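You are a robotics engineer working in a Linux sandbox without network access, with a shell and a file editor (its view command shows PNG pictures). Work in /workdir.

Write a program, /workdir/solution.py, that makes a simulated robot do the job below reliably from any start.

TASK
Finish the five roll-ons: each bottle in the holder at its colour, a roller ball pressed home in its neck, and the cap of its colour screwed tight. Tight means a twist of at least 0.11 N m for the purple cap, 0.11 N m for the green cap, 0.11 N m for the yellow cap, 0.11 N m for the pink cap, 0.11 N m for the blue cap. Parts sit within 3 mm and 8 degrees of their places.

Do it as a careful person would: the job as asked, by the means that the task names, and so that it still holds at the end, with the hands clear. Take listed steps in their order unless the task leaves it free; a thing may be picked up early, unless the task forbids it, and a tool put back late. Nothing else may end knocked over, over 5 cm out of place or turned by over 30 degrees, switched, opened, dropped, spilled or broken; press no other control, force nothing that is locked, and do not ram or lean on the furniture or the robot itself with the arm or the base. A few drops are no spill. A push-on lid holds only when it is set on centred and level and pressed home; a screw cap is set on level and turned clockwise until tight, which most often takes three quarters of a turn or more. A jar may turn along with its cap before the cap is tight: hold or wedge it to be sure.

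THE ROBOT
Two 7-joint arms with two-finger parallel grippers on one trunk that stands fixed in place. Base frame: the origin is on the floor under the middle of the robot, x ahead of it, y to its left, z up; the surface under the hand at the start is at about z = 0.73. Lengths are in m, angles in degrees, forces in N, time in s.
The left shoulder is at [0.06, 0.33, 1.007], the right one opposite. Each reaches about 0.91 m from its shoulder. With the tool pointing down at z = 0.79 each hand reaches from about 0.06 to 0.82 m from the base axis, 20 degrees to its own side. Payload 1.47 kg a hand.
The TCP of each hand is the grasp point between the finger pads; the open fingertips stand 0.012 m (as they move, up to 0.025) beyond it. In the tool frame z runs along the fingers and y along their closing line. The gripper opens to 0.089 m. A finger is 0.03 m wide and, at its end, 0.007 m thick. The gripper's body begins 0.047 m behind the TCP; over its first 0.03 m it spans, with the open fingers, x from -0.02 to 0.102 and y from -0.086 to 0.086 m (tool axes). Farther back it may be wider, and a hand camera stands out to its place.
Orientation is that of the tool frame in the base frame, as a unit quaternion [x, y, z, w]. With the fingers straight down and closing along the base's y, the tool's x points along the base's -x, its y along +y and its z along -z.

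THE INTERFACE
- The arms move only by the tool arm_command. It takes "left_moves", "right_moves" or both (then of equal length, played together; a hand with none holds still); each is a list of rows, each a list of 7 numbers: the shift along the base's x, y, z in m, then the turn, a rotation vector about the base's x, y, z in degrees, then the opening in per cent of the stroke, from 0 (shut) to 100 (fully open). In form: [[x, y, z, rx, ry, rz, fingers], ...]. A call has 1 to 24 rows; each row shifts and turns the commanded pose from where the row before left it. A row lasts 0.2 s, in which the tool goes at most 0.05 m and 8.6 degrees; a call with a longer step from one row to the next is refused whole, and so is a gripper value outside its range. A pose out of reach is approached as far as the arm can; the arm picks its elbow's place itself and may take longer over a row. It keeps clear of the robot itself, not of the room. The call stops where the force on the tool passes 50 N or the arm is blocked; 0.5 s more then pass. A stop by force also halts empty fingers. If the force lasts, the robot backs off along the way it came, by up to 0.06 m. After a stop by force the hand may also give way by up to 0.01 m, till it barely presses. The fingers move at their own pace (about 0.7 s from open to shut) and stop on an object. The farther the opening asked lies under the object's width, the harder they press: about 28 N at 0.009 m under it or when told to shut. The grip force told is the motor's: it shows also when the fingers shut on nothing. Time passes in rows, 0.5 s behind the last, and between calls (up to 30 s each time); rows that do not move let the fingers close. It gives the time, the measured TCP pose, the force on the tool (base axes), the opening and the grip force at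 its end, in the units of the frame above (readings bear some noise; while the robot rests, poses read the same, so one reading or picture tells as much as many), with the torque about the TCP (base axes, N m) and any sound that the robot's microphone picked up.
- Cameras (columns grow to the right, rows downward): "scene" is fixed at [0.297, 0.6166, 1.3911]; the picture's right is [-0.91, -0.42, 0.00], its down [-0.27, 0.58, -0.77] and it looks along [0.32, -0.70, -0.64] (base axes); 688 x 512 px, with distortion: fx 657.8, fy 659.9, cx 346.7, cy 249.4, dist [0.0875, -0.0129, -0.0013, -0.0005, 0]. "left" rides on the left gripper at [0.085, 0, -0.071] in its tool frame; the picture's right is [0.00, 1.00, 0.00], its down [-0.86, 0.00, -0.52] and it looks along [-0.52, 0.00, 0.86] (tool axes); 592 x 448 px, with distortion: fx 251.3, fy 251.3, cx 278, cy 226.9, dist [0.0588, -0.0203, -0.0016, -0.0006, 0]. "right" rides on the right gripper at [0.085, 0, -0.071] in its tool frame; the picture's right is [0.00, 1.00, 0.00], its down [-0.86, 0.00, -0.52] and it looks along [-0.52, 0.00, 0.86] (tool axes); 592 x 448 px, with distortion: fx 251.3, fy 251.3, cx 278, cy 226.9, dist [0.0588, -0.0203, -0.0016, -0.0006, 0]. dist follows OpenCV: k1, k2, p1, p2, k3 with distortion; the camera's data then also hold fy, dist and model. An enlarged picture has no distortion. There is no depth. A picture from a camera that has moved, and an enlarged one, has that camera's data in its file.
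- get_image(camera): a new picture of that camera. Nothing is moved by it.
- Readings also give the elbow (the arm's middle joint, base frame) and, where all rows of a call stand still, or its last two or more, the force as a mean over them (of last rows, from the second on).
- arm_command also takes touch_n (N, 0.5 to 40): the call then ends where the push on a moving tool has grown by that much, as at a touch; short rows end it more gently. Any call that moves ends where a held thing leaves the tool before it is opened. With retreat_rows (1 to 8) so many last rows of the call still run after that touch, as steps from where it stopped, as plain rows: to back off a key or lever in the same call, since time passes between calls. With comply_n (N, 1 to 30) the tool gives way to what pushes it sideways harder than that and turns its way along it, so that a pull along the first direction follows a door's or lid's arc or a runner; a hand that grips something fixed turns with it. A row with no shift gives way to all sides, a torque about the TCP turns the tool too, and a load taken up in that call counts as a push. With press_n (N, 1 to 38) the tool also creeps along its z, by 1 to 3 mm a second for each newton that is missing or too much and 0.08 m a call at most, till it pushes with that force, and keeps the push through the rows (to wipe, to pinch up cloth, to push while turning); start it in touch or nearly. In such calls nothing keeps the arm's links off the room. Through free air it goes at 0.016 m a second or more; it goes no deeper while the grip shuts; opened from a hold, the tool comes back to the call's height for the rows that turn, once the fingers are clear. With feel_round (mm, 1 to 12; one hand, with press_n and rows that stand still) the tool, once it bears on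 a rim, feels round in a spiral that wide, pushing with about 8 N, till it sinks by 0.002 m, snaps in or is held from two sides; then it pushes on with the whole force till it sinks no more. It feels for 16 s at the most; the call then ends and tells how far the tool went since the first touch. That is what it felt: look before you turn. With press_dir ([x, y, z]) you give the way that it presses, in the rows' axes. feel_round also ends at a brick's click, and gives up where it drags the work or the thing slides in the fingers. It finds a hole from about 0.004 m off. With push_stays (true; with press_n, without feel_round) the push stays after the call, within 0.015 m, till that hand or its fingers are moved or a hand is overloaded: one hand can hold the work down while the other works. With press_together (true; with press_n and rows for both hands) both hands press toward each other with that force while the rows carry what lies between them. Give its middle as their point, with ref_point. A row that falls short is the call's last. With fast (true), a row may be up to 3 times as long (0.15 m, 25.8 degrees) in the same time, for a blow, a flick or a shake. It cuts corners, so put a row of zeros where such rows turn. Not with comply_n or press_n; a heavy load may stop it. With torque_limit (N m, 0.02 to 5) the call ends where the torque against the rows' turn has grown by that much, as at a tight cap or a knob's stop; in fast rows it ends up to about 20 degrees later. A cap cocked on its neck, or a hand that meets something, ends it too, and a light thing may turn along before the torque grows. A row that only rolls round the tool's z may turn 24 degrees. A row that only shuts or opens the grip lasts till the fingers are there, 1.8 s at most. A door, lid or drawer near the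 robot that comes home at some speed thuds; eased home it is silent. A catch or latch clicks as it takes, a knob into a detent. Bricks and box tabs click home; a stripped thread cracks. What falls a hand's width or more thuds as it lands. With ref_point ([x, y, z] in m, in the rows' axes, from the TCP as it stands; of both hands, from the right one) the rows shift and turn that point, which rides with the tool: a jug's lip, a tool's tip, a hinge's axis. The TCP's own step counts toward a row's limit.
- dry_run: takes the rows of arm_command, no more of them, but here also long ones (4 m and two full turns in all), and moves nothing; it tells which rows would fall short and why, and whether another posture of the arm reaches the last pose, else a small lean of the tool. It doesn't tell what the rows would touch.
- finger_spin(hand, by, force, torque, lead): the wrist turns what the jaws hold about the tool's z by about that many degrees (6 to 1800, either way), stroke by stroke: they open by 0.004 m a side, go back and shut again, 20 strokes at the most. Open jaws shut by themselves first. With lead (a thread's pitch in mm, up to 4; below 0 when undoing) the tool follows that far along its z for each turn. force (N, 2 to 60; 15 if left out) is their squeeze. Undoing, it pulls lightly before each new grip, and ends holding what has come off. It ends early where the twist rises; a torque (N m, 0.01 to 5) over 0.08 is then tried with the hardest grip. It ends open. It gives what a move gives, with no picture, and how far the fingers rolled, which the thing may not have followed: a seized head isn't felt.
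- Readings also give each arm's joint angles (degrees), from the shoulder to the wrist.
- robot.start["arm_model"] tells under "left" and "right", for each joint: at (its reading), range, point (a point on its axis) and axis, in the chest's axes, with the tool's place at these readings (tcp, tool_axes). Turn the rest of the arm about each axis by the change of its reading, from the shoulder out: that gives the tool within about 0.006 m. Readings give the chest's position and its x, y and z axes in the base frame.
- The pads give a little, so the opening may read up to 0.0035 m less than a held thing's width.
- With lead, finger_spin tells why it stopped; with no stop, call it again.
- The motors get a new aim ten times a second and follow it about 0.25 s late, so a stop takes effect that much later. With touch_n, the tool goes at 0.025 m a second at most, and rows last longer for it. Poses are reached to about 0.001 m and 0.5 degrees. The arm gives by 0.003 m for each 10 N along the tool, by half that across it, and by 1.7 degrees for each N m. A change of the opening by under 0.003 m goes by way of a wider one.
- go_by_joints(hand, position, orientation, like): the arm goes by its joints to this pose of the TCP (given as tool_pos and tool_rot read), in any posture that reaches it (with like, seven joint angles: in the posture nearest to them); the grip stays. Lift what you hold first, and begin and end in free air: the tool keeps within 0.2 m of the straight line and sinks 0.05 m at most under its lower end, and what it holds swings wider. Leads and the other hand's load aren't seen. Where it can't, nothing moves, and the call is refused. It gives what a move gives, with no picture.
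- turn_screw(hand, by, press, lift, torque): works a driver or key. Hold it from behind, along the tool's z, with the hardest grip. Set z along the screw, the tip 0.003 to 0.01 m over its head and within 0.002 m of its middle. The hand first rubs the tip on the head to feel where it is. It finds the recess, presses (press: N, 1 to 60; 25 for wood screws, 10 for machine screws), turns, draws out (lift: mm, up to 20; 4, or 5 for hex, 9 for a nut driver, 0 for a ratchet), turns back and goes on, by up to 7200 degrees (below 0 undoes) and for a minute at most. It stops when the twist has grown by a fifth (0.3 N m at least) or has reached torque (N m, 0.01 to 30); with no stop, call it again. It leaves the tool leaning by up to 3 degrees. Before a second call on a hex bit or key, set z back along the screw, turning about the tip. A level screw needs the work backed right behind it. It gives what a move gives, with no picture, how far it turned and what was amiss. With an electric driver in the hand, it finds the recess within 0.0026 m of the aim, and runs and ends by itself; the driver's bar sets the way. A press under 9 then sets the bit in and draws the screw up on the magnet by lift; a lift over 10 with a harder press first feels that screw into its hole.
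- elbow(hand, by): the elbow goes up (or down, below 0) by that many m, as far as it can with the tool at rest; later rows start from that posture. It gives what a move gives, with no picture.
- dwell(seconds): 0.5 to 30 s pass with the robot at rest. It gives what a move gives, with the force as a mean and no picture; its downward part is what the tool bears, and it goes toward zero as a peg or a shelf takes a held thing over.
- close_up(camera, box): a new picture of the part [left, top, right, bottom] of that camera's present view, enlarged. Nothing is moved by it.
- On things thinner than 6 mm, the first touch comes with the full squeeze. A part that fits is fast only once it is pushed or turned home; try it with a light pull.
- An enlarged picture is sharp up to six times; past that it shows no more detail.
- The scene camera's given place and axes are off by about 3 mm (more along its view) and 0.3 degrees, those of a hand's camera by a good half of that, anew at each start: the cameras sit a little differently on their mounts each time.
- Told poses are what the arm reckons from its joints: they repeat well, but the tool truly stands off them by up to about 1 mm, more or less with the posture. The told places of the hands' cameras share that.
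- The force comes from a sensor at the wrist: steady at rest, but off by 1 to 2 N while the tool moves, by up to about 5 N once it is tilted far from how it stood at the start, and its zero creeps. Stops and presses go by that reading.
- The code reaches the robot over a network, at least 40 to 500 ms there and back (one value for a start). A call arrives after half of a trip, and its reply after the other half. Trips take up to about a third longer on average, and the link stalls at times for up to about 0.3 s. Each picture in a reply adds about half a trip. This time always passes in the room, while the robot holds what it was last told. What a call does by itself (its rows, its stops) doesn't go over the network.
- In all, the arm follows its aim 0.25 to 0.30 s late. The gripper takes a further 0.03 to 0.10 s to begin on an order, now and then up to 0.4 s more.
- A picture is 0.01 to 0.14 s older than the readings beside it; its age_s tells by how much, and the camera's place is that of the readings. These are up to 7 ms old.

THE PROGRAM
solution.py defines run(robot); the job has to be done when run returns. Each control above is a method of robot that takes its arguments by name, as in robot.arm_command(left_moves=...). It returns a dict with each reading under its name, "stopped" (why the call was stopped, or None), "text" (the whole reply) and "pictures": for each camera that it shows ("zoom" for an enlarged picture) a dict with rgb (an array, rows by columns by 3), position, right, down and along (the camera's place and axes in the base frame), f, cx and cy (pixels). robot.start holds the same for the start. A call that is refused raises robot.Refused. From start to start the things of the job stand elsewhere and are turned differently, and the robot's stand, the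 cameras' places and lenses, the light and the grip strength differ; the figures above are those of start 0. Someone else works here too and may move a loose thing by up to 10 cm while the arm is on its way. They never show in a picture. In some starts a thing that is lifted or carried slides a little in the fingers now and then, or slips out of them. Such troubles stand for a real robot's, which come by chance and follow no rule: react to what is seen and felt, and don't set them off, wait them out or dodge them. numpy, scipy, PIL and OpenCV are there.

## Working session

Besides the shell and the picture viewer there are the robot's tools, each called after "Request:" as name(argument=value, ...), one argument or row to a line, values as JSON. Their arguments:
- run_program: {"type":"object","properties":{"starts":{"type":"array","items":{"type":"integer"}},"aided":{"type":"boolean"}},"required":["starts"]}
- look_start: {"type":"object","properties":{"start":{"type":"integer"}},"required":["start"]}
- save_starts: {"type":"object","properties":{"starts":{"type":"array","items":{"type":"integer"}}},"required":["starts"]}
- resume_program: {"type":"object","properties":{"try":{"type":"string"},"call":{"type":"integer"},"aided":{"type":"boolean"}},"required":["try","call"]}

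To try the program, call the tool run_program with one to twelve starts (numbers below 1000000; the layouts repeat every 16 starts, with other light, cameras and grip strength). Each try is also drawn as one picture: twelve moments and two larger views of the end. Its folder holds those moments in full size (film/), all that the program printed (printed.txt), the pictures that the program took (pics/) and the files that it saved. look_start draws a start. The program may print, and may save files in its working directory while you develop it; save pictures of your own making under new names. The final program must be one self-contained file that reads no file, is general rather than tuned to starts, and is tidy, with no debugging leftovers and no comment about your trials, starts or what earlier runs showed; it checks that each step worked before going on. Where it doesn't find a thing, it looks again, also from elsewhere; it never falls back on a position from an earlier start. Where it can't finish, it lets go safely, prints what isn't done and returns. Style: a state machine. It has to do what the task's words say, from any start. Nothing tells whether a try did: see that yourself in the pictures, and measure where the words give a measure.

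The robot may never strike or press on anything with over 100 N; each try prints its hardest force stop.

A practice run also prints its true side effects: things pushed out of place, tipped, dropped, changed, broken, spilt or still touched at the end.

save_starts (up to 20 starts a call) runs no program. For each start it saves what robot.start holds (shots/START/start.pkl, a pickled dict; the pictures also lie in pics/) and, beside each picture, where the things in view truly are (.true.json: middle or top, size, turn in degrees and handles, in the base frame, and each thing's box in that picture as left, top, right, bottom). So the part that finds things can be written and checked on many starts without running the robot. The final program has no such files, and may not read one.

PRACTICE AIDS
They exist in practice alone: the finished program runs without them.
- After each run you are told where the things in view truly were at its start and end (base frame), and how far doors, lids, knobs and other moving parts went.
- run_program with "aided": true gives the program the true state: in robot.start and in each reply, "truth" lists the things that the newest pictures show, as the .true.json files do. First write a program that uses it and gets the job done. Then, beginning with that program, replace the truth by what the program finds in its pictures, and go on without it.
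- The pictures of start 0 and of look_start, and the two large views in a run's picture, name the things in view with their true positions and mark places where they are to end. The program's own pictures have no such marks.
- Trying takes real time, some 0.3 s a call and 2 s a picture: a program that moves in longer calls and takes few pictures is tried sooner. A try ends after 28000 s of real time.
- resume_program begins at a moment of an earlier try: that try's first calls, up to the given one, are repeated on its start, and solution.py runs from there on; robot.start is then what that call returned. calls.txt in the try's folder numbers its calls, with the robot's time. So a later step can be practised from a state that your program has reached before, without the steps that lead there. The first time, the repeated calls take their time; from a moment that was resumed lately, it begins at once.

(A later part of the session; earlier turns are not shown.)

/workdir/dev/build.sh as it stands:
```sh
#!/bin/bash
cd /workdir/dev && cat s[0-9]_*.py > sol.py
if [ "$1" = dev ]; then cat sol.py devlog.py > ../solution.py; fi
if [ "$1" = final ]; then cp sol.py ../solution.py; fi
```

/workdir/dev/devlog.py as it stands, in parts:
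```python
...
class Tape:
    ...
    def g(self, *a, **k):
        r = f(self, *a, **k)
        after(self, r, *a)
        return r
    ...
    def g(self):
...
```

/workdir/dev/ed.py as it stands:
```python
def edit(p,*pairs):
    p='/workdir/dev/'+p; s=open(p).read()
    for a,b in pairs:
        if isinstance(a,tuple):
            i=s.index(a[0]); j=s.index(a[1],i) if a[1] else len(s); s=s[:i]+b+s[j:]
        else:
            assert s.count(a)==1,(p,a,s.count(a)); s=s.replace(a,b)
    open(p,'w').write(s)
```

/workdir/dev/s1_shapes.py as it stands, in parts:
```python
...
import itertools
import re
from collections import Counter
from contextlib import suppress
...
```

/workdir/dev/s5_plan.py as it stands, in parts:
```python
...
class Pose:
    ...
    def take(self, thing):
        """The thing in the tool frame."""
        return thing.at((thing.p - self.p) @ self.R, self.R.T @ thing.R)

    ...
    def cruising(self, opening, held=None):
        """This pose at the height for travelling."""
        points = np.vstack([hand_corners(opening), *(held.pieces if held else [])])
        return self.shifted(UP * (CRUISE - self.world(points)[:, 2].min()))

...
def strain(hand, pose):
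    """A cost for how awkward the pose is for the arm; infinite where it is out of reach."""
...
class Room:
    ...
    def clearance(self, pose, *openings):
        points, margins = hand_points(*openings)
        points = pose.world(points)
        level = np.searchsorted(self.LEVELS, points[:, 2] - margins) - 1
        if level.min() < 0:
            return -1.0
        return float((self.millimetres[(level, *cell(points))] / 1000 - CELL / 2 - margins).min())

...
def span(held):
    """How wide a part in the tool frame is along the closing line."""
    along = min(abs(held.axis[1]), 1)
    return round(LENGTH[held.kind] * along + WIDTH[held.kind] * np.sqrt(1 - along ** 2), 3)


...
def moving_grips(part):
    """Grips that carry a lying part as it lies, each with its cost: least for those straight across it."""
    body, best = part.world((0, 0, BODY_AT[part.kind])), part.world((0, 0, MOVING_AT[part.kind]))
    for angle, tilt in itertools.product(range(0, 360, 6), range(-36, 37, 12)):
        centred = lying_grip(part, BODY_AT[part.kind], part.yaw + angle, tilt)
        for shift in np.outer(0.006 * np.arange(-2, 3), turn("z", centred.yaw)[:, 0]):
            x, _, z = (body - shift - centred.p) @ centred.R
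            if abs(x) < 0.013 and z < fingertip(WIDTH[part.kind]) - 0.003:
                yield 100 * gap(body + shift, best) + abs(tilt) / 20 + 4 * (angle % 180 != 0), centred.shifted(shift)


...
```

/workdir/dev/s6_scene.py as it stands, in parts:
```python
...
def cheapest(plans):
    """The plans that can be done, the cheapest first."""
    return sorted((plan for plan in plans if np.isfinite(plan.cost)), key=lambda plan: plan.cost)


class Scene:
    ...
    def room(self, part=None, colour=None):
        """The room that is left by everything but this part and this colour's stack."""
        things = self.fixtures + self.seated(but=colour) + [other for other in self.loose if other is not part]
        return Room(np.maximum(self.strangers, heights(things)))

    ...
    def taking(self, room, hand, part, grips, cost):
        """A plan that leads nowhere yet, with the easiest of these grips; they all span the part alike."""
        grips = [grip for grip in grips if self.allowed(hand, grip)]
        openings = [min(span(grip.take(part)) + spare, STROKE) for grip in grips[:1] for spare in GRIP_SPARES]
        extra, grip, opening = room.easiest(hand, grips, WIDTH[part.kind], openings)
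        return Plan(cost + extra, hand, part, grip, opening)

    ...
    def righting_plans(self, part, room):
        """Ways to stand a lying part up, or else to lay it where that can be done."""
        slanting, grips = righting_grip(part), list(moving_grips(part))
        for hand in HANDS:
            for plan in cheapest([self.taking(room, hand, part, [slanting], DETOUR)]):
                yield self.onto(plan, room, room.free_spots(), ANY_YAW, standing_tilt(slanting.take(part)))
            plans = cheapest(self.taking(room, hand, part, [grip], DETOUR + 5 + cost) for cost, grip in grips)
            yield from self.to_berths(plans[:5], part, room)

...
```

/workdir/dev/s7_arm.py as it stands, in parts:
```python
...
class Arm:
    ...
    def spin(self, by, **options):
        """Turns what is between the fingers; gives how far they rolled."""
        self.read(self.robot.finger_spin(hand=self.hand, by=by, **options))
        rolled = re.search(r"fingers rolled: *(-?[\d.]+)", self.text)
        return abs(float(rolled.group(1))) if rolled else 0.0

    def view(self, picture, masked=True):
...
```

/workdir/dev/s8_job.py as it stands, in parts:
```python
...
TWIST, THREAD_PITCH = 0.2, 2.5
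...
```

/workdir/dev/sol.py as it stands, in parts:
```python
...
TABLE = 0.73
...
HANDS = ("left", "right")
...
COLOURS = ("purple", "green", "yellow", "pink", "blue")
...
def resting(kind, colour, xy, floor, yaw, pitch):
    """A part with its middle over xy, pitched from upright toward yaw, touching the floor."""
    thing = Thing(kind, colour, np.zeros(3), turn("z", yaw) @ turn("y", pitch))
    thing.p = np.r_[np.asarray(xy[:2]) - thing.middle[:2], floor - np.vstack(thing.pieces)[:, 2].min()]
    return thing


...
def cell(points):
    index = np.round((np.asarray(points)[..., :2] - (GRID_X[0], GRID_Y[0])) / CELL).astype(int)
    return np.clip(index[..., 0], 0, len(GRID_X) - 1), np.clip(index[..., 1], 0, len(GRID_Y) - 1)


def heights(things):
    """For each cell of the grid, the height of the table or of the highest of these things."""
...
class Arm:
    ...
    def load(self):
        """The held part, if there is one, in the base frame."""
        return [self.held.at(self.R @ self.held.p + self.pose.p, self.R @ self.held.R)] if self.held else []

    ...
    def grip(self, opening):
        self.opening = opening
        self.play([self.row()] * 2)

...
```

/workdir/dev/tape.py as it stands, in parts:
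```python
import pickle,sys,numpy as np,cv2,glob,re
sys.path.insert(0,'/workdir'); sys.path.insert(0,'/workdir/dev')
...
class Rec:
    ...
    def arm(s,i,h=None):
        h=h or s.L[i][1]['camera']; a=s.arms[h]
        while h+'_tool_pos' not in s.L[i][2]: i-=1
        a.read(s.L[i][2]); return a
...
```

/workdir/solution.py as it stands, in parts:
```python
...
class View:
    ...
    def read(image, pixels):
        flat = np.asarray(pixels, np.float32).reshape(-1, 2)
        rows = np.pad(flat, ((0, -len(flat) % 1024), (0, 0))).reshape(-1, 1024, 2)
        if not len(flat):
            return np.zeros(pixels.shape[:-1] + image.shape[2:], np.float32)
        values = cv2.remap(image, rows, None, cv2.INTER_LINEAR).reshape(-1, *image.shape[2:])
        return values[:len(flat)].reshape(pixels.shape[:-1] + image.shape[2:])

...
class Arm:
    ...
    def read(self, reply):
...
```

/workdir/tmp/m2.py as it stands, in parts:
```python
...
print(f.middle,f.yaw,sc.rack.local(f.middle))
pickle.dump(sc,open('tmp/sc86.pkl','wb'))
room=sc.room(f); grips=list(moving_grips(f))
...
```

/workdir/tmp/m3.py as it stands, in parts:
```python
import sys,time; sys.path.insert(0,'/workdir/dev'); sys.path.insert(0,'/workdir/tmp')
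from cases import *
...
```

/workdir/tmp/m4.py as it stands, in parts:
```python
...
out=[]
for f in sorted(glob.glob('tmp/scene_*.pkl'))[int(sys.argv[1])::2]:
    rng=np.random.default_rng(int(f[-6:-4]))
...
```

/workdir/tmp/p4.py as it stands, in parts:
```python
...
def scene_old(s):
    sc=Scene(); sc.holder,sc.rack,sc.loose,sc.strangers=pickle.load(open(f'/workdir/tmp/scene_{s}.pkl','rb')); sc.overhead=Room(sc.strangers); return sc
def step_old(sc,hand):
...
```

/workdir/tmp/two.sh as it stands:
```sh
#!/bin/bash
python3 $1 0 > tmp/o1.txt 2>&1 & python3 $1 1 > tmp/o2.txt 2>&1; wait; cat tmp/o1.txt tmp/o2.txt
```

```bash
cd /workdir && sed -i "s#tmp/scene_\*.pkl#tmp/scene_[4-6][0-9].pkl#" tmp/m4.py && ls tmp/scene_*; time tmp/two.sh tmp/m4.py
```

```text
tmp/scene_0.pkl
tmp/scene_1.pkl
tmp/scene_10.pkl
tmp/scene_11.pkl
tmp/scene_12.pkl
tmp/scene_13.pkl
tmp/scene_14.pkl
tmp/scene_15.pkl
tmp/scene_2.pkl
tmp/scene_3.pkl
tmp/scene_4.pkl
tmp/scene_48.pkl
tmp/scene_49.pkl
tmp/scene_5.pkl
tmp/scene_50.pkl
tmp/scene_51.pkl
tmp/scene_52.pkl
tmp/scene_53.pkl
tmp/scene_54.pkl
tmp/scene_55.pkl
tmp/scene_56.pkl
tmp/scene_57.pkl
tmp/scene_58.pkl
tmp/scene_59.pkl
tmp/scene_6.pkl
tmp/scene_60.pkl
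tmp/scene_61.pkl
tmp/scene_62.pkl
tmp/scene_63.pkl
tmp/scene_7.pkl
tmp/scene_8.pkl
tmp/scene_9.pkl
48 7 [0.807 0.012] -3 rack [ 0.031 -0.075] holder [0.015 0.18 ] {'now': (0, 0.6), 'fine': (76, 1.0)}
56 3 [ 0.795 -0.182] 72 rack [-0.172 -0.074] holder [0.205 0.218] {'now': (0, 0.5), 'fine': (19, 0.9)}
58 6 [0.764 0.061] 98 rack [-0.122  0.089] holder [0.298 0.102] {'now': (0, 0.5), 'fine': (0, 0.9)}
58 13 [ 0.563 -0.232] -100 rack [ 0.169 -0.115] holder [ 0.12  -0.206] {'now': (0, 0.7), 'fine': (84, 1.4)}
60 4 [ 0.765 -0.088] 75 rack [-0.077 -0.094] holder [0.083 0.195] {'now': (0, 0.5), 'fine': (0, 0.9)}
112 {'now': 5, 'fine': 2} 0.7535714285714287
49 5 [0.759 0.141] 88 rack [ 0.101 -0.089] holder [-0.084  0.208] {'now': (0, 0.6), 'fine': (11, 1.2)}
51 12 [ 0.757 -0.159] -154 rack [-0.108 -0.086] holder [0.132 0.245] {'now': (0, 0.6), 'fine': (0, 1.0)}
61 1 [0.761 0.108] -119 rack [-0.018  0.091] holder [-0.058  0.22 ] {'now': (0, 0.6), 'fine': (3, 1.0)}
112 {'now': 3, 'fine': 1} 0.7803571428571427
real	1m31.535s
user	2m56.277s
sys	0m2.487s
```

```bash
cd /workdir/dev && cat > /tmp/e.py <<'EOF'
from ed import edit
edit('s5_plan.py',('range(-36, 37, 12)','range(-36, 37, 6)'),('0.006 * np.arange(-2, 3)','0.003 * np.arange(-4, 5)'))
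edit('s6_scene.py',('plans[:5]','plans[:12]'))
EOF
PYTHONPATH=. python3 /tmp/e.py && ./build.sh && cd .. && cat > tmp/m5.py <<'EOF'
import sys,time; sys.path.insert(0,'/workdir/dev'); sys.path.insert(0,'/workdir/tmp')
from cases import *
for s,xy,yaw in((58,(.764,.061),98),(60,(.765,-.088),75),(51,(.757,-.159),-154)):
    sc=pickle.load(open(f'tmp/scene_{s}.pkl','rb')); sc.filled=dict.fromkeys(COLOURS,1); sc.loose=[p for p in sc.loose if p.kind=='cap']
    f=resting('ball',None,xy,TABLE,yaw,97); sc.loose.append(f); room=sc.room(f); grips=list(moving_grips(f))
    for hand in HANDS:
        ok=[g for c,g in grips if np.isfinite(max(strain(hand,g),strain(hand,g.cruising(.04))))]
        plans=cheapest(sc.taking(room,hand,f,[g],c) for c,g in grips)
        print(s,hand,len(grips),len(ok),len(plans),[(round(p.cost,1),round(p.grip.yaw%360),p.grip.tilt,p.opening) for p in plans[:8]],sorted([round(room.clearance(g,.015,span(g.take(f))+.008),4) for g in ok])[-3:])
    i,j=cell(f.middle); np.set_printoptions(linewidth=250)
    print(((np.maximum(sc.strangers,heights(sc.fixtures+sc.loose))[i-40:i+61:8,j-64:j+65:8]-TABLE)*1000).round().astype(int))
sc=pickle.load(open('tmp/sc86.pkl','rb')); f=[p for p in sc.loose if p.kind=='ball'][0]; t=time.time(); P=sc.plans([f],['pink']); print(len(P),time.time()-t,P[0].grip,P[0].cost)
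EOF
python3 tmp/m5.py
```

```text
58 left 3540 280 0 [] [-0.0015, -0.0015, -0.0015]
58 right 3540 54 0 [] [-0.0015, -0.0015, -0.0015]
[[ 16  16  16  16  16  16  16  16   0   0   0   0   0   0   0   0   0]
 [  0   0   0   0   0   0   0   0   0   0   0   0   0   0   0   0   0]
 [  0   0   0   0   0   0   0   0   0   0   0   0   0   0   0   0   0]
 [  0   0   0   0   0   0   0   0   0   0   0   0   0   0   0   0   0]
 [  0   0   0   0   0   0   0   0   0   0   0   0   0   0   0   0   0]
 [  0   0   0   0   0   0   0   0  18   0   0   0   0   0   0   0   0]
 [ 20  20  20  20  20  20  20  16  16  16  16  16  16  16  16   0   0]
 [ 52  52  52  52  52  52  52  48  48  48  48  48  48  48  48   0   0]
 [ 84  84  84  84  84  84  84  80  80  80  80  80  80  80  80   0   0]
 [116 116 116 116 116 116 116 112 112 112 112 112 112 112 112   0   0]
 [148 148 148 148 148 148 148 144 144 144 144 144 144 144 144   0   0]
 [180 180 180 180 180 180 180 176 176 176 176 176 176 176 176   0   0]
 [212 212 212 212 212 212 212 208 208 208 208 208 208 208 208   0   0]]
60 left 3540 37 0 [] [-0.0015, -0.0015, -0.0015]
60 right 3540 339 0 [] [-0.0015, -0.0015, -0.0015]
[[  0   0   0   0   0   0  16  16  16  16  16  16  16  16  16  16  16]
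 [  0   0   0   0   0   0   0   0   0   0   0   0   0   0   0   0   0]
 [  0   0   0   0   0   0   0   0   0   0   0   0   0   0   0   0   0]
 [  0   0   0   0   0   0   0   0   0   0   0   0   0   0   0   0   0]
 [  0   0   0   0   0   0   0   0   0   0   0   0   0   0   0   0   0]
 [  0   0   0   0   0   0   0   0  16   0   0   0   0   0   0   0   0]
 [  0   0   8   8   8   8   8   8  12  12  12  12  12  12  12  12  12]
 [  0  28  40  40  40  40  40  40  44  44  44  44  44  44  44  44  44]
 [  0  60  72  72  72  72  72  72  76  76  76  76  76  76  76  76  76]
 [  0  92 104 104 104 104 104 104 108 108 108 108 108 108 108 108 108]
 [  0 124 136 136 136 136 136 136 140 140 140 140 140 140 140 140 140]
 [  0 156 168 168 168 168 168 168 172 172 172 172 172 172 172 172 172]
 [  0 188 200 200 200 200 200 200 204 204 204 204 204 204 204 204 204]]
51 left 3540 0 0 [] []
51 right 3540 790 0 [] [-0.0015, -0.0015, -0.0015]
[[  0   0   0   0   0  35  35   0  16  16  16  16  16  16  16  16  16]
 [  0   0   0   0   0   0   0   0  16  16   0   0   0   0   0   0   0]
 [  0   0   0   0   0   0   0   0   0   0   0   0   0   0   0   0   0]
 [  0   0   0   0   0   0  35   0   0   0   0   0   0   0   0   0   0]
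 [  0   0   0   0   0   0  35   0   0   0   0   0   0   0   0   0   0]
 [  0   0   0   0   0   0   0   0  16   0   0   0   0   0   0   0   0]
 [  0   0   0   0   0   0   0   0   0   0   4   4   4   4   4   4   4]
 [ 20  32  32  32  32  32  32  32  32  32  36  36  36  36  36  36  36]
 [ 52  64  64  64  64  64  64  64  64  64  68  68  68  68  68  68  68]
 [ 84  96  96  96  96  96  96  96  96  96 100 100 100 100 100 100 100]
 [116 128 128 128 128 128 128 128 128 128 132 132 132 132 132 132 132]
 [148 160 160 160 160 160 160 160 160 160 164 164 164 164 164 164 164]
 [180 192 192 192 192 192 192 192 192 192 196 196 196 196 196 196 196]]
40 1.1784920692443848 Pose(p=array([ 0.7172, -0.0349,  0.7582]), yaw=362.3397950295268, tilt=6) 29.654720902240157
```

```bash
cd /workdir && for f in runs/01[1-9]_*/dev.txt runs/02*/dev.txt; do grep -A1 "RECOVER" $f | grep "let go" | sed "s#^#$(dirname $f | xargs basename) #"; done | awk '{print $NF}' | sort | uniq -c; for f in runs/019_*/dev.txt runs/020*/dev.txt; do echo "$(dirname $f) slips $(grep -c 'left the tool' $f) setdowns $(grep -c SET_DOWN $f)"; done
```

```text
    125 0.0
runs/019_start48 slips 0 setdowns 2
runs/019_start49 slips 0 setdowns 1
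runs/019_start50 slips 0 setdowns 2
runs/019_start51 slips 0 setdowns 0
runs/019_start52 slips 2 setdowns 0
runs/019_start53 slips 0 setdowns 0
runs/019_start54 slips 0 setdowns 0
runs/019_start55 slips 0 setdowns 0
runs/020_start56 slips 4 setdowns 2
runs/020_start57 slips 0 setdowns 0
runs/020_start58 slips 0 setdowns 2
runs/020_start59 slips 0 setdowns 2
runs/020_start60 slips 0 setdowns 0
runs/020_start61 slips 0 setdowns 0
runs/020_start62 slips 0 setdowns 0
runs/020_start63 slips 2 setdowns 2
```

```bash
cd /workdir && dev/build.sh final && python3 - <<'EOF'
import ast,re,collections
src=open('solution.py').read(); t=ast.parse(src)
names=set()
for n in ast.walk(t):
    if isinstance(n,(ast.FunctionDef,ast.ClassDef)): names.add(n.name)
    elif isinstance(n,ast.Name) and isinstance(n.ctx,ast.Store): names.add(n.id)
    elif isinstance(n,ast.Attribute) and isinstance(n.ctx,ast.Store): names.add(n.attr)
    elif isinstance(n,(ast.Import,ast.ImportFrom)): names|={a.asname or a.name for a in n.names}
    elif isinstance(n,ast.arg): names.add(n.arg)
loads=collections.Counter()
for n in ast.walk(t):
    if isinstance(n,ast.Name) and isinstance(n.ctx,ast.Load): loads[n.id]+=1
    elif isinstance(n,ast.Attribute) and isinstance(n.ctx,ast.Load): loads[n.attr]+=1
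print('unused',[n for n in names if not loads[n]])
for f in ast.walk(t):
    if isinstance(f,ast.FunctionDef):
        L={n.id for n in ast.walk(f) if isinstance(n,ast.Name) and isinstance(n.ctx,ast.Load)}
        S={n.id for n in ast.walk(f) if isinstance(n,ast.Name) and isinstance(n.ctx,ast.Store)}|{a.arg for a in f.args.args}
        if S-L-{'_','self'}: print(f.name,S-L-{'_','self'})
print('long',[i+1 for i,l in enumerate(src.split('\n')) if len(l)>120], len(src.split('\n')))
print([l for l in src.split('\n') if re.search(r'\b(start \d|run \d|trial|debug|TODO|open\(|truth)',l)])
EOF
grep -n "ndimage\|re\.\|\.spin(" solution.py
```

```text
unused ['ndimage', '_', '__init__', '__str__']
long [] 1839
[]
18:from scipy import ndimage
211:# Rubber and metal of the wide open fingers' ends, as they stand out in the hand camera's picture.
239:        self.focal = np.array([picture["f"], picture.get("fy", picture["f"])], float)
372:    """Points on the outline of these pieces: in the base frame, and their normals in the picture."""
524:    """How far the hand camera sits from its nominal place, told by the open fingers in a picture."""
644:        takes, pitch = HOLES[fixture.kind]
645:        holes = fixture.world(box((np.arange(5) - 2) * pitch, (0,), (0,)))
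686:        bare = cv2.morphologyEx(bare.astype(np.uint8), cv2.MORPH_OPEN, np.ones((7, 7)))
715:    """Whether the picture, as far as it shows that place, has nothing but table there."""
902:        """How hard it is to come straight down to this pose and to shut or open the fingers there."""
909:        """Cost, pose and opening of the best of these poses; each further opening costs more."""
1011:    spin = wrap(after.yaw - before.yaw, 90) if after.lying or after.kind == "bottle" else 0
1012:    if before.axis @ after.axis < 0.95 or abs(spin) > 15 or gap(before.middle, after.middle) > 0.012:
1014:    return Pose(after.middle + turn("z", spin) @ (grip.p - before.middle), grip.yaw + spin, grip.tilt)
1019:# Heights over a pocket's floor: of each part's base when it is home, and of what it passes on its way there.
1352:        rolled = re.search(r"fingers rolled: *(-?[\d.]+)", self.text)
1500:        """Takes the hand aside; an arm that is wound up is brought into its plain posture there."""
1754:        """Pushes the top part home with the shut fingertips, and feels whether it got there."""
1776:            self.arm.spin(1080, force=15, torque=TWIST, lead=THREAD_PITCH)
1794:            arm.spin(-1080, force=30, lead=-THREAD_PITCH)
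1802:        """Has every roll-on looked at once more."""
```

```bash
cd /workdir/dev && cat > /tmp/e.py <<'EOF'
from ed import edit
edit('s1_shapes.py',('import re\n',''),('from scipy import ndimage\n',''))
edit('s7_arm.py',('''        """Turns what is between the fingers; gives how far they rolled."""
        self.read(self.robot.finger_spin(hand=self.hand, by=by, **options))
        rolled = re.search(r"fingers rolled: *(-?[\\d.]+)", self.text)
        return abs(float(rolled.group(1))) if rolled else 0.0
''','''        """Turns what is between the fingers; gives the reason if that was stopped."""
        return self.read(self.robot.finger_spin(hand=self.hand, by=by, **options))
'''))
edit('s8_job.py',('''            self.arm.spin(1080, force=15, torque=TWIST, lead=THREAD_PITCH)
            if self.arm.stopped:
                break
''','''            if self.arm.spin(1080, force=15, torque=TWIST, lead=THREAD_PITCH):
                break
'''))
EOF
PYTHONPATH=. python3 /tmp/e.py && sed -i 's/^import pickle,sys,numpy as np,cv2,glob,re/import pickle,sys,numpy as np,cv2,glob,re/' tape.py && ./build.sh final && cd .. && python3 -c "import solution" && grep -n "\bre\.\(search\|match\)\|ndimage" solution.py dev/devlog.py
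```

```text
(no output)
```

Request:
run_program(
  starts=[96,97,98,99,100,101,102,103],
)

```text
start 96: the program ran to its end; ended at 1141 s after 476 calls; force stops 0; side effects: none; picture: runs/023_start96/film.png
truly, at the start (base frame, m): bottle holder middle [0.626, 0.008, 0.746], turned -84.0 degrees; purple bottle middle [0.512, 0.257, 0.766], turned 12.0 degrees; green bottle middle [0.76, 0.149, 0.766], turned -21.0 degrees; yellow bottle middle [0.611, 0.298, 0.766], turned 4.0 degrees; pink bottle middle [0.381, 0.098, 0.766], turned 137.0 degrees; blue bottle middle [0.721, 0.22, 0.766], turned 87.0 degrees; roller ball middle [0.733, 0.147, 0.738], turned 152.0 degrees; purple cap middle [0.625, -0.272, 0.747], turned 103.0 degrees; roller ball middle [0.791, 0.031, 0.743], turned -69.0 degrees; green cap middle [0.576, -0.205, 0.747], turned 19.0 degrees; roller ball middle [0.796, -0.026, 0.743], turned -120.0 degrees; yellow cap middle [0.537, -0.022, 0.747], turned 162.0 degrees; roller ball middle [0.736, -0.067, 0.75], turned 93.0 degrees; pink cap middle [0.648, -0.217, 0.747], turned 123.0 degrees; roller ball middle [0.738, -0.108, 0.75], turned 93.0 degrees; blue cap middle [0.461, -0.255, 0.747], turned 59.0 degrees
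truly, at the end (base frame, m): bottle holder middle [0.626, 0.008, 0.746], turned -84.0 degrees; purple bottle middle [0.613, 0.122, 0.778], turned 7.0 degrees; green bottle middle [0.62, 0.066, 0.778], turned -84.0 degrees; yellow bottle middle [0.626, 0.007, 0.778], turned -83.0 degrees; pink bottle middle [0.632, -0.05, 0.778], turned 95.0 degrees; blue bottle middle [0.638, -0.107, 0.778], turned 7.0 degrees; purple cap middle [0.613, 0.122, 0.818], turned 149.0 degrees; green cap middle [0.62, 0.066, 0.818], turned 49.0 degrees; yellow cap middle [0.626, 0.007, 0.818], turned 133.0 degrees; pink cap middle [0.632, -0.05, 0.819], turned 139.0 degrees; blue cap middle [0.638, -0.107, 0.818], turned 75.0 degrees; blue peg middle [0.39, -0.678, 0.754], turned 90.0 degrees; thumb nut middle [0.55, 0.475, 0.737], turned 90.0 degrees; thumb nut middle [0.55, 0.417, 0.737], turned 90.0 degrees; peg strip middle [0.48, -0.678, 0.74], turned -90.0 degrees; thumb nut middle [0.606, 0.475, 0.737], turned 90.0 degrees
5 of 5 roll-ons are finished.

start 97: the program ran to its end; ended at 1084 s after 452 calls; force stops 0; side effects: none; picture: runs/023_start97/film.png
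truly, at the start (base frame, m): bottle holder middle [0.549, 0.063, 0.746], turned -92.0 degrees; purple bottle middle [0.486, 0.372, 0.766], turned 128.0 degrees; green bottle middle [0.682, 0.226, 0.766], turned 60.0 degrees; yellow bottle middle [0.797, 0.3, 0.766], turned 50.0 degrees; pink bottle middle [0.475, 0.287, 0.766], turned 15.0 degrees; blue bottle middle [0.618, 0.27, 0.766], turned 171.0 degrees; roller ball middle [0.73, 0.177, 0.738], turned 127.0 degrees; purple cap middle [0.676, -0.219, 0.747], turned -91.0 degrees; roller ball middle [0.737, 0.117, 0.743], turned -132.0 degrees; green cap middle [0.663, -0.109, 0.747], turned 15.0 degrees; roller ball middle [0.72, 0.004, 0.743], turned 61.0 degrees; yellow cap middle [0.55, -0.165, 0.747], turned -150.0 degrees; roller ball middle [0.623, -0.016, 0.743], turned -28.0 degrees; pink cap middle [0.602, -0.136, 0.747], turned -9.0 degrees; roller ball middle [0.735, -0.048, 0.743], turned 85.0 degrees; blue cap middle [0.377, -0.188, 0.747], turned -108.0 degrees
truly, at the end (base frame, m): bottle holder middle [0.549, 0.063, 0.746], turned -92.0 degrees; purple bottle middle [0.552, 0.179, 0.778], turned -2.0 degrees; green bottle middle [0.55, 0.121, 0.778], turned 87.0 degrees; yellow bottle middle [0.548, 0.062, 0.778], turned -2.0 degrees; pink bottle middle [0.547, 0.005, 0.778], turned -93.0 degrees; blue bottle middle [0.545, -0.053, 0.778], turned 178.0 degrees; purple cap middle [0.552, 0.179, 0.818], turned -61.0 degrees; green cap middle [0.55, 0.121, 0.819], turned 61.0 degrees; yellow cap middle [0.548, 0.062, 0.818], turned -150.0 degrees; pink cap middle [0.547, 0.005, 0.819], turned 21.0 degrees; blue cap middle [0.545, -0.053, 0.818], turned -93.0 degrees; blue peg middle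 [0.34, -0.628, 0.754], turned 90.0 degrees; thumb nut middle [0.5, 0.467, 0.737], turned 90.0 degrees; thumb nut middle [0.5, 0.525, 0.737], turned 90.0 degrees; peg strip middle [0.43, -0.628, 0.74], turned -90.0 degrees; thumb nut middle [0.556, 0.467, 0.737], turned 90.0 degrees
5 of 5 roll-ons are finished.

start 98: the program ran to its end; ended at 930 s after 440 calls; force stops 0; side effects: none; picture: runs/023_start98/film.png
truly, at the start (base frame, m): bottle holder middle [0.52, -0.069, 0.746], turned -86.0 degrees; purple bottle middle [0.52, 0.145, 0.766], turned 48.0 degrees; green bottle middle [0.588, 0.19, 0.766], turned -69.0 degrees; yellow bottle middle [0.547, 0.284, 0.766], turned -51.0 degrees; pink bottle middle [0.389, 0.003, 0.766], turned -110.0 degrees; blue bottle middle [0.594, 0.121, 0.766], turned -23.0 degrees; roller ball middle [0.649, 0.131, 0.743], turned -51.0 degrees; purple cap middle [0.564, -0.262, 0.747], turned 6.0 degrees; roller ball middle [0.67, -0.018, 0.75], turned 90.0 degrees; green cap middle [0.616, -0.195, 0.747], turned -2.0 degrees; roller ball middle [0.611, -0.02, 0.743], turned -2.0 degrees; yellow cap middle [0.373, -0.245, 0.747], turned -17.0 degrees; roller ball middle [0.67, -0.102, 0.75], turned 90.0 degrees; pink cap middle [0.64, -0.362, 0.747], turned -118.0 degrees; roller ball middle [0.744, -0.157, 0.743], turned 72.0 degrees; blue cap middle [0.561, -0.328, 0.747], turned -141.0 degrees
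truly, at the end (base frame, m): bottle holder middle [0.52, -0.069, 0.746], turned -86.0 degrees; purple bottle middle [0.513, 0.047, 0.778], turned 4.0 degrees; green bottle middle [0.517, -0.011, 0.778], turned -177.0 degrees; yellow bottle middle [0.52, -0.069, 0.778], turned -86.0 degrees; pink bottle middle [0.524, -0.127, 0.778], turned -178.0 degrees; blue bottle middle [0.528, -0.185, 0.778], turned -86.0 degrees; roller ball middle [0.524, -0.127, 0.818], turned -83.0 degrees; purple cap middle [0.513, 0.047, 0.818], turned 96.0 degrees; green cap middle [0.517, -0.011, 0.818], turned 13.0 degrees; roller ball middle [0.528, -0.185, 0.818], turned -1.0 degrees; yellow cap middle [0.52, -0.069, 0.818], turned -2.0 degrees; roller ball middle [0.52, -0.069, 0.818], turned 106.0 degrees; pink cap middle [0.524, -0.127, 0.818], turned -90.0 degrees; blue cap middle [0.528, -0.185, 0.818], turned -126.0 degrees; thumb nut middle [0.5, 0.425, 0.737], turned 90.0 degrees; thumb nut middle [0.5, 0.367, 0.737], turned 90.0 degrees
5 of 5 roll-ons are finished.

start 99: the program ran to its end; ended at 1008 s after 468 calls; force stops 0; side effects: none; picture: runs/023_start99/film.png
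truly, at the start (base frame, m): bottle holder middle [0.504, -0.046, 0.746], turned -86.0 degrees; purple bottle middle [0.502, 0.307, 0.766], turned 55.0 degrees; green bottle middle [0.665, 0.154, 0.766], turned -128.0 degrees; yellow bottle middle [0.626, 0.289, 0.766], turned 171.0 degrees; pink bottle middle [0.34, 0.081, 0.766], turned -132.0 degrees; blue bottle middle [0.566, 0.175, 0.766], turned 162.0 degrees; roller ball middle [0.583, 0.046, 0.743], turned 143.0 degrees; purple cap middle [0.603, -0.277, 0.747], turned 83.0 degrees; roller ball middle [0.614, 0.128, 0.743], turned 116.0 degrees; green cap middle [0.676, -0.206, 0.747], turned -2.0 degrees; roller ball middle [0.665, -0.056, 0.75], turned 93.0 degrees; yellow cap middle [0.527, -0.271, 0.747], turned -171.0 degrees; roller ball middle [0.725, -0.055, 0.743], turned 32.0 degrees; pink cap middle [0.732, -0.188, 0.747], turned -144.0 degrees; roller ball middle [0.745, -0.122, 0.743], turned 148.0 degrees; blue cap middle [0.587, -0.331, 0.747], turned -137.0 degrees
truly, at the end (base frame, m): bottle holder middle [0.504, -0.046, 0.746], turned -86.0 degrees; purple bottle middle [0.496, 0.07, 0.778], turned 4.0 degrees; green bottle middle [0.499, 0.012, 0.778], turned -87.0 degrees; yellow bottle middle [0.504, -0.046, 0.778], turned 92.0 degrees; pink bottle middle [0.508, -0.104, 0.778], turned -177.0 degrees; blue bottle middle [0.512, -0.162, 0.778], turned 93.0 degrees; roller ball middle [0.496, 0.07, 0.818], turned 142.0 degrees; roller ball middle [0.508, -0.104, 0.818], turned 79.0 degrees; roller ball middle [0.504, -0.046, 0.818], turned 91.0 degrees; yellow cap middle [0.504, -0.046, 0.819], turned -139.0 degrees; pink cap middle [0.508, -0.104, 0.819], turned -144.0 degrees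; blue cap middle [0.512, -0.162, 0.819], turned -151.0 degrees; thumb nut middle [0.5, 0.425, 0.737], turned 90.0 degrees; thumb nut middle [0.5, 0.367, 0.737], turned 90.0 degrees; thumb nut middle [0.556, 0.425, 0.737], turned 90.0 degrees; blue peg middle [0.34, -0.728, 0.754], turned 90.0 degrees
grasp: the left arm was stopped on its way: stopped in row 9 (left hand): the held thing left the tool; the commanded pose is now the measured one
5 of 5 roll-ons are finished.

start 100: the program ran to its end; ended at 1175 s after 540 calls; force stops 0; side effects: none; picture: runs/023_start100/film.png
truly, at the start (base frame, m): bottle holder middle [0.457, -0.01, 0.746], turned 121.0 degrees; purple bottle middle [0.609, 0.191, 0.766], turned -25.0 degrees; green bottle middle [0.681, 0.155, 0.766], turned 179.0 degrees; yellow bottle middle [0.598, 0.289, 0.766], turned -168.0 degrees; pink bottle middle [0.501, 0.215, 0.766], turned 79.0 degrees; blue bottle middle [0.625, 0.09, 0.766], turned 84.0 degrees; roller ball middle [0.722, 0.08, 0.743], turned 70.0 degrees; purple cap middle [0.681, -0.279, 0.747], turned 61.0 degrees; roller ball middle [0.735, 0.003, 0.743], turned 81.0 degrees; green cap middle [0.583, -0.263, 0.747], turned 131.0 degrees; roller ball middle [0.724, -0.047, 0.743], turned 58.0 degrees; yellow cap middle [0.425, -0.249, 0.747], turned 11.0 degrees; roller ball middle [0.727, -0.132, 0.743], turned 79.0 degrees; pink cap middle [0.73, -0.245, 0.747], turned 176.0 degrees; roller ball middle [0.631, -0.22, 0.743], turned -165.0 degrees; blue cap middle [0.514, -0.253, 0.747], turned -160.0 degrees
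truly, at the end (base frame, m): bottle holder middle [0.457, -0.01, 0.746], turned 121.0 degrees; purple bottle middle [0.517, -0.11, 0.778], turned -60.0 degrees; green bottle middle [0.487, -0.06, 0.778], turned 31.0 degrees; yellow bottle middle [0.457, -0.01, 0.778], turned 120.0 degrees; pink bottle middle [0.428, 0.04, 0.778], turned 29.0 degrees; blue bottle middle [0.398, 0.09, 0.778], turned 31.0 degrees; roller ball middle [0.517, -0.11, 0.818], turned 38.0 degrees; purple cap middle [0.517, -0.11, 0.818], turned 102.0 degrees; roller ball middle [0.487, -0.06, 0.818], turned 54.0 degrees; green cap middle [0.487, -0.06, 0.818], turned 162.0 degrees; yellow cap middle [0.457, -0.01, 0.818], turned 40.0 degrees; pink cap middle [0.428, 0.04, 0.818], turned -96.0 degrees; roller ball middle [0.428, 0.04, 0.818], turned -136.0 degrees; blue cap middle [0.398, 0.09, 0.818], turned -121.0 degrees; thumb nut middle [0.5, 0.425, 0.737], turned 90.0 degrees; thumb nut middle [0.5, 0.367, 0.737], turned 90.0 degrees
grasp: the left arm was stopped on its way: stopped in row 8 (left hand): the held thing left the tool; the commanded pose is now the measured one
grasp: the fingers did not shut on the roller ball
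5 of 5 roll-ons are finished.

start 101: the program ran to its end; ended at 1052 s after 429 calls; force stops 0; side effects: none; picture: runs/023_start101/film.png
truly, at the start (base frame, m): bottle holder middle [0.496, -0.004, 0.746], turned -90.0 degrees; purple bottle middle [0.492, 0.321, 0.766], turned 45.0 degrees; green bottle middle [0.608, 0.281, 0.766], turned 4.0 degrees; yellow bottle middle [0.675, 0.325, 0.766], turned -167.0 degrees; pink bottle middle [0.481, 0.211, 0.766], turned 22.0 degrees; blue bottle middle [0.694, 0.194, 0.766], turned -95.0 degrees; roller ball middle [0.63, 0.13, 0.743], turned -112.0 degrees; purple cap middle [0.621, -0.295, 0.747], turned 108.0 degrees; roller ball middle [0.581, 0.116, 0.743], turned -115.0 degrees; green cap middle [0.525, -0.213, 0.747], turned -73.0 degrees; roller ball middle [0.67, -0.01, 0.75], turned 90.0 degrees; yellow cap middle [0.33, -0.106, 0.747], turned -110.0 degrees; roller ball middle [0.595, -0.165, 0.743], turned 167.0 degrees; pink cap middle [0.59, -0.228, 0.747], turned 98.0 degrees; roller ball middle [0.652, -0.247, 0.743], turned -7.0 degrees; blue cap middle [0.406, -0.288, 0.747], turned 81.0 degrees
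truly, at the end (base frame, m): bottle holder middle [0.496, -0.004, 0.746], turned -90.0 degrees; purple bottle middle [0.495, 0.112, 0.778], turned 0.0 degrees; green bottle middle [0.495, 0.054, 0.778], turned 0.0 degrees; yellow bottle middle [0.496, -0.004, 0.778], turned 92.0 degrees; pink bottle middle [0.496, -0.062, 0.778], turned -1.0 degrees; blue bottle middle [0.497, -0.12, 0.778], turned 179.0 degrees; roller ball middle [0.495, 0.054, 0.818], turned -112.0 degrees; purple cap middle [0.495, 0.112, 0.818], turned 152.0 degrees; roller ball middle [0.497, -0.12, 0.818], turned -146.0 degrees; green cap middle [0.495, 0.054, 0.819], turned -26.0 degrees; roller ball middle [0.496, -0.062, 0.818], turned 74.0 degrees; yellow cap middle [0.496, -0.004, 0.818], turned -108.0 degrees; pink cap middle [0.496, -0.062, 0.819], turned 114.0 degrees; blue cap middle [0.497, -0.12, 0.819], turned 110.0 degrees; thumb nut middle [0.5, 0.475, 0.737], turned 90.0 degrees; thumb nut middle [0.5, 0.417, 0.737], turned 90.0 degrees
5 of 5 roll-ons are finished.

start 102: the program ran to its end; ended at 1230 s after 494 calls; force stops 0; side effects: none; picture: runs/023_start102/film.png
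truly, at the start (base frame, m): bottle holder middle [0.563, 0.023, 0.746], turned 60.0 degrees; purple bottle middle [0.539, 0.307, 0.766], turned 18.0 degrees; green bottle middle [0.781, 0.224, 0.766], turned 64.0 degrees; yellow bottle middle [0.683, 0.352, 0.766], turned -155.0 degrees; pink bottle middle [0.626, 0.284, 0.766], turned 148.0 degrees; blue bottle middle [0.682, 0.249, 0.766], turned 113.0 degrees; roller ball middle [0.827, 0.007, 0.743], turned 115.0 degrees; purple cap middle [0.757, -0.332, 0.747], turned -77.0 degrees; roller ball middle [0.706, -0.088, 0.743], turned -4.0 degrees; green cap middle [0.653, -0.233, 0.747], turned 101.0 degrees; roller ball middle [0.702, 0.038, 0.743], turned -74.0 degrees; yellow cap middle [0.626, -0.163, 0.747], turned -70.0 degrees; roller ball middle [0.724, -0.053, 0.743], turned 177.0 degrees; pink cap middle [0.729, -0.266, 0.747], turned 75.0 degrees; roller ball middle [0.837, -0.094, 0.743], turned 60.0 degrees; blue cap middle [0.532, -0.215, 0.747], turned 72.0 degrees
truly, at the end (base frame, m): bottle holder middle [0.563, 0.023, 0.746], turned 60.0 degrees; purple bottle middle [0.506, -0.077, 0.778], turned -30.0 degrees; green bottle middle [0.535, -0.027, 0.778], turned -31.0 degrees; yellow bottle middle [0.563, 0.023, 0.778], turned 151.0 degrees; pink bottle middle [0.592, 0.074, 0.778], turned -120.0 degrees; blue bottle middle [0.621, 0.124, 0.778], turned 62.0 degrees; purple cap middle [0.506, -0.077, 0.818], turned -46.0 degrees; green cap middle [0.535, -0.027, 0.818], turned 116.0 degrees; yellow cap middle [0.563, 0.023, 0.818], turned -45.0 degrees; pink cap middle [0.592, 0.074, 0.818], turned 104.0 degrees; blue cap middle [0.621, 0.124, 0.818], turned 104.0 degrees; blue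 peg middle [0.44, -0.678, 0.754], turned 90.0 degrees; thumb nut middle [0.6, 0.475, 0.737], turned 90.0 degrees; thumb nut middle [0.6, 0.417, 0.737], turned 90.0 degrees; peg strip middle [0.53, -0.678, 0.74], turned -90.0 degrees; thumb nut middle [0.656, 0.475, 0.737], turned 90.0 degrees
grasp: the fingers did not shut on the roller ball
5 of 5 roll-ons are finished.

start 103: the program ran to its end; ended at 1321 s after 633 calls; force stops 0; side effects: none; picture: runs/023_start103/film.png
truly, at the start (base frame, m): bottle holder middle [0.528, 0.018, 0.746], turned -85.0 degrees; purple bottle middle [0.646, 0.356, 0.766], turned -117.0 degrees; green bottle middle [0.658, 0.253, 0.766], turned -81.0 degrees; yellow bottle middle [0.783, 0.27, 0.766], turned -56.0 degrees; pink bottle middle [0.502, 0.225, 0.766], turned -151.0 degrees; blue bottle middle [0.595, 0.236, 0.766], turned 23.0 degrees; roller ball middle [0.722, 0.118, 0.743], turned -151.0 degrees; purple cap middle [0.579, -0.205, 0.747], turned 10.0 degrees; roller ball middle [0.657, 0.004, 0.75], turned 88.0 degrees; green cap middle [0.636, -0.216, 0.747], turned 57.0 degrees; roller ball middle [0.736, 0.036, 0.743], turned -15.0 degrees; yellow cap middle [0.526, -0.234, 0.747], turned -5.0 degrees; roller ball middle [0.735, -0.059, 0.743], turned -13.0 degrees; pink cap middle [0.65, -0.285, 0.747], turned -90.0 degrees; roller ball middle [0.728, -0.171, 0.743], turned 138.0 degrees; blue cap middle [0.452, -0.226, 0.747], turned -161.0 degrees
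truly, at the end (base frame, m): bottle holder middle [0.528, 0.018, 0.746], turned -85.0 degrees; purple bottle middle [0.519, 0.134, 0.778], turned -175.0 degrees; green bottle middle [0.524, 0.076, 0.778], turned -86.0 degrees; yellow bottle middle [0.528, 0.019, 0.778], turned -175.0 degrees; pink bottle middle [0.533, -0.04, 0.778], turned 5.0 degrees; blue bottle middle [0.538, -0.097, 0.778], turned -86.0 degrees; purple cap middle [0.519, 0.134, 0.818], turned 55.0 degrees; green cap middle [0.524, 0.076, 0.818], turned 87.0 degrees; yellow cap middle [0.528, 0.019, 0.818], turned 26.0 degrees; roller ball middle [0.533, -0.04, 0.818], turned 2.0 degrees; pink cap middle [0.533, -0.04, 0.818], turned -45.0 degrees; blue cap middle [0.538, -0.097, 0.818], turned -147.0 degrees; blue peg middle [0.34, -0.678, 0.754], turned 90.0 degrees; thumb nut middle [0.556, 0.475, 0.737], turned 90.0 degrees; thumb nut middle [0.556, 0.417, 0.737], turned 90.0 degrees; peg strip middle [0.43, -0.678, 0.74], turned -90.0 degrees
grasp: the right arm was stopped on its way: stopped in row 8 (right hand): the held thing left the tool; the commanded pose is now the measured one
choose: no bottle for the pink roll-on is to be seen
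seat: the pink bottle does not go in
grasp: the fingers did not shut on the purple cap
5 of 5 roll-ons are finished.
```

```bash
cd /workdir && cmp solution.py runs/023_start103/solution.py && echo same && ls runs/023_start99 runs/023_start99/film && ls runs/023_start99/pics | tail -8 && head -5 runs/023_start99/calls.txt | cut -c1-250 && grep -n "finger_spin" runs/023_start99/calls.txt | cut -c1-300
```

```text
same
runs/023_start99:
calls.txt
film
film.png
pics
printed.txt
solution.py

runs/023_start99/film:
00_0s.png
01_38s.png
02_75s.png
03_109s.png
04_158s.png
05_198s.png
06_275s.png
07_346s.png
08_480s.png
09_781s.png
10_872s.png
11_1008s.png
511_right.json
511_right.png
512_zoom.json
512_zoom.png
516_right.json
516_right.png
517_zoom.json
517_zoom.png
1 1.6 s elbow
2 7.0 s arm_command
3 8.1 s arm_command
4 13.5 s arm_command
5 14.6 s arm_command
320:320 580.8 s finger_spin
349:349 681.3 s finger_spin
378:378 781.1 s finger_spin
407:407 872.4 s finger_spin
436:436 967.5 s finger_spin
```

View /workdir/runs/023_start99/film.png

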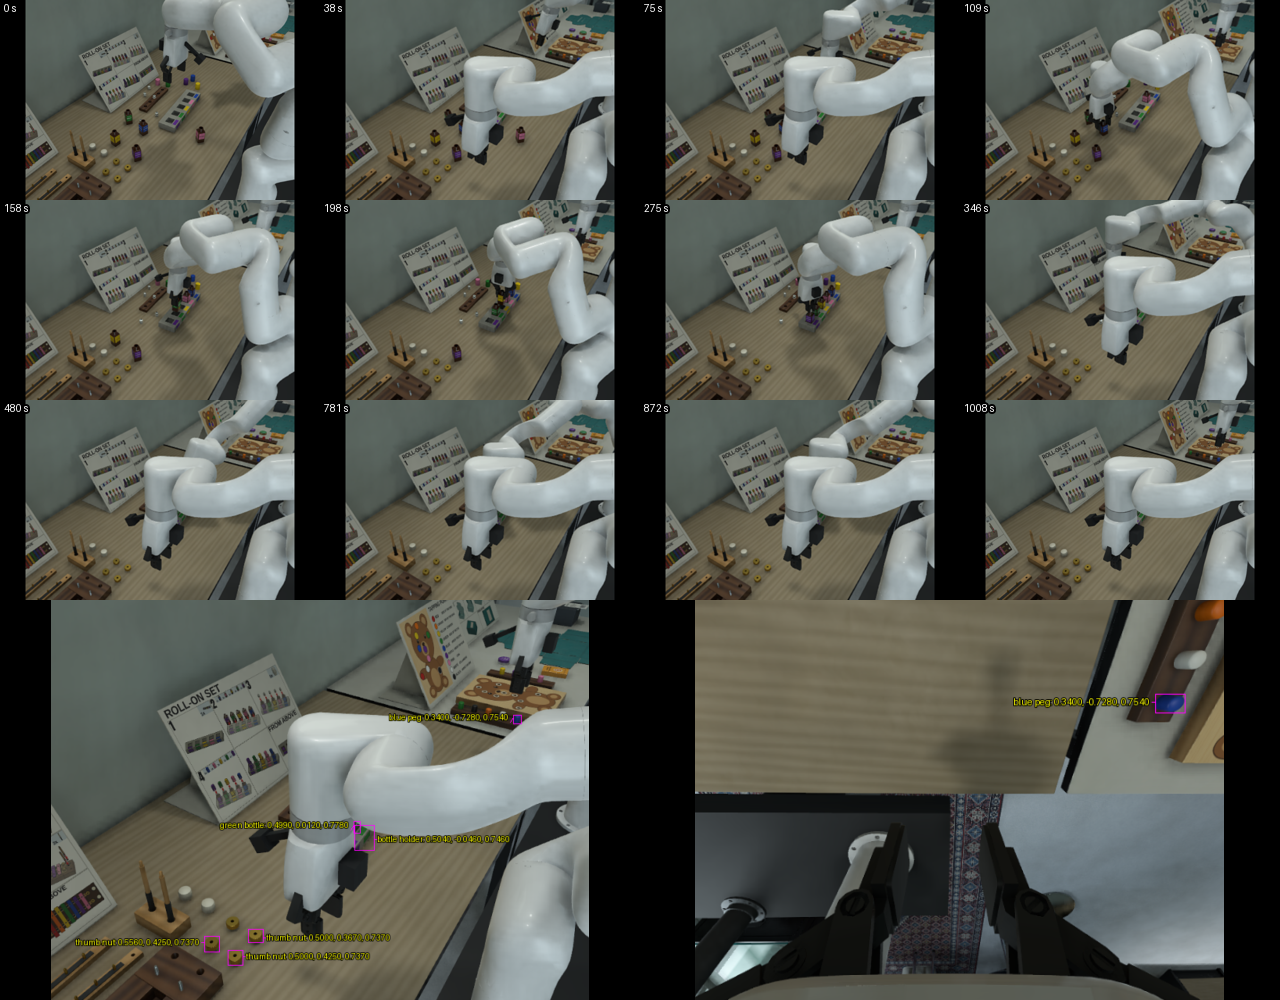

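View /workdir/runs/023_start103/film.png

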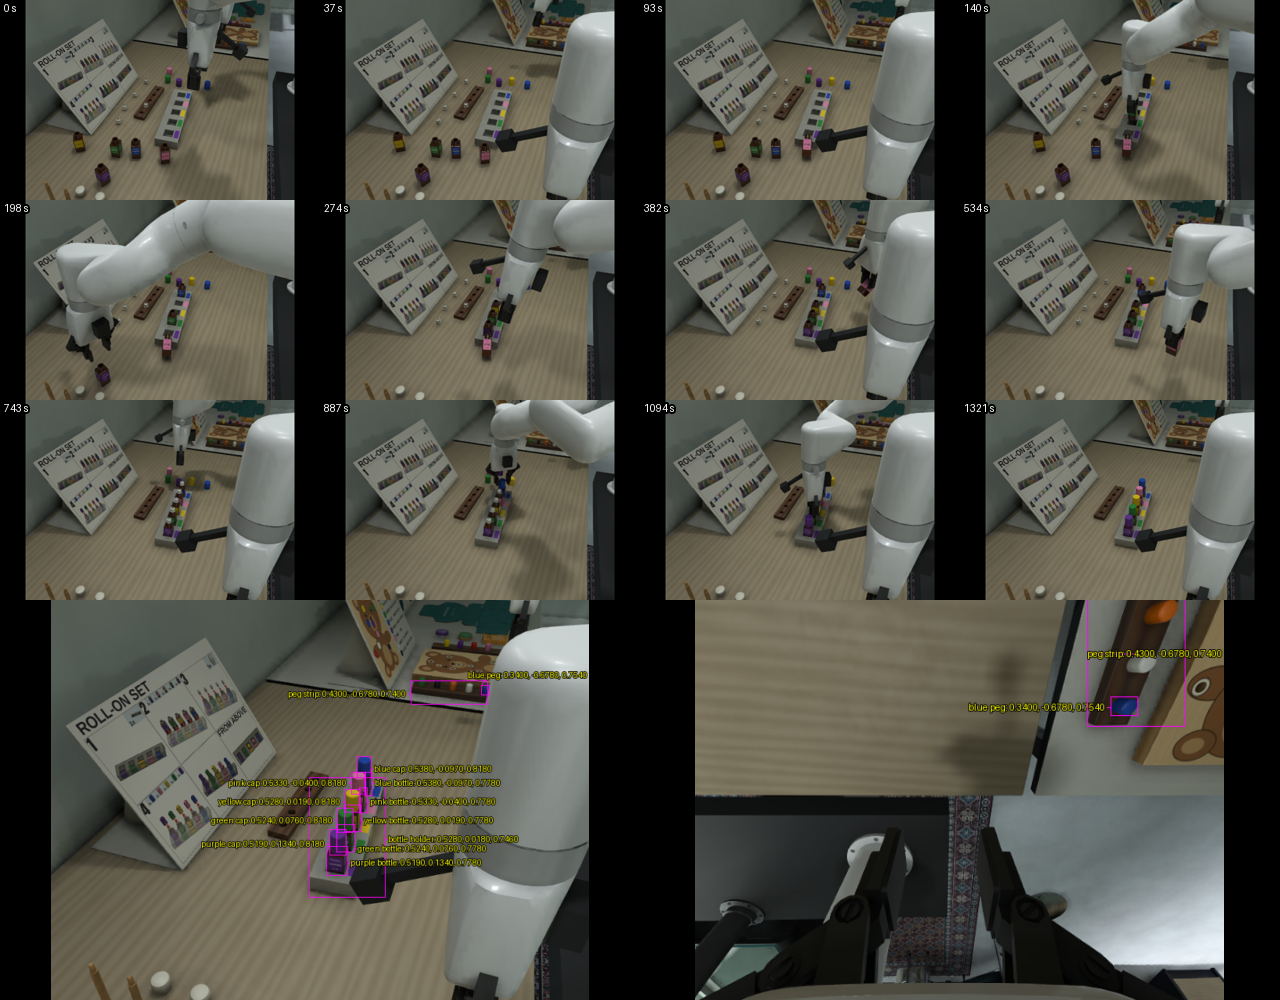

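```bash
cd /workdir && cat > tmp/end.py <<'EOF'
import sys,glob,cv2,numpy as np,os
rows=[]
for d in sys.argv[1:]:
    P=sorted(glob.glob(f'runs/{d}/pics/*.png'),key=lambda f:int(os.path.basename(f).split('_')[0]))
    Z=[f for f in P if 'zoom' in f][-5:]; W=[f for f in P if 'zoom' not in f][-3]
    ims=[cv2.resize(cv2.imread(f),(264,200),interpolation=cv2.INTER_AREA) for f in [W]+Z]
    cv2.putText(ims[0],d[-8:],(4,16),0,.55,(0,255,255),2); rows.append(np.hstack(ims))
cv2.imwrite('tmp/a.png',np.vstack(rows))
EOF
python3 tmp/end.py 023_start{96,97,98,99,100,101,102,103}; for s in 96 97 98 99 100 101 102 103; do echo -n "$s spins $(grep -c finger_spin runs/023_start$s/calls.txt); "; done
```

```text
96 spins 5; 97 spins 5; 98 spins 5; 99 spins 5; 100 spins 5; 101 spins 5; 102 spins 5; 103 spins 5; 
```

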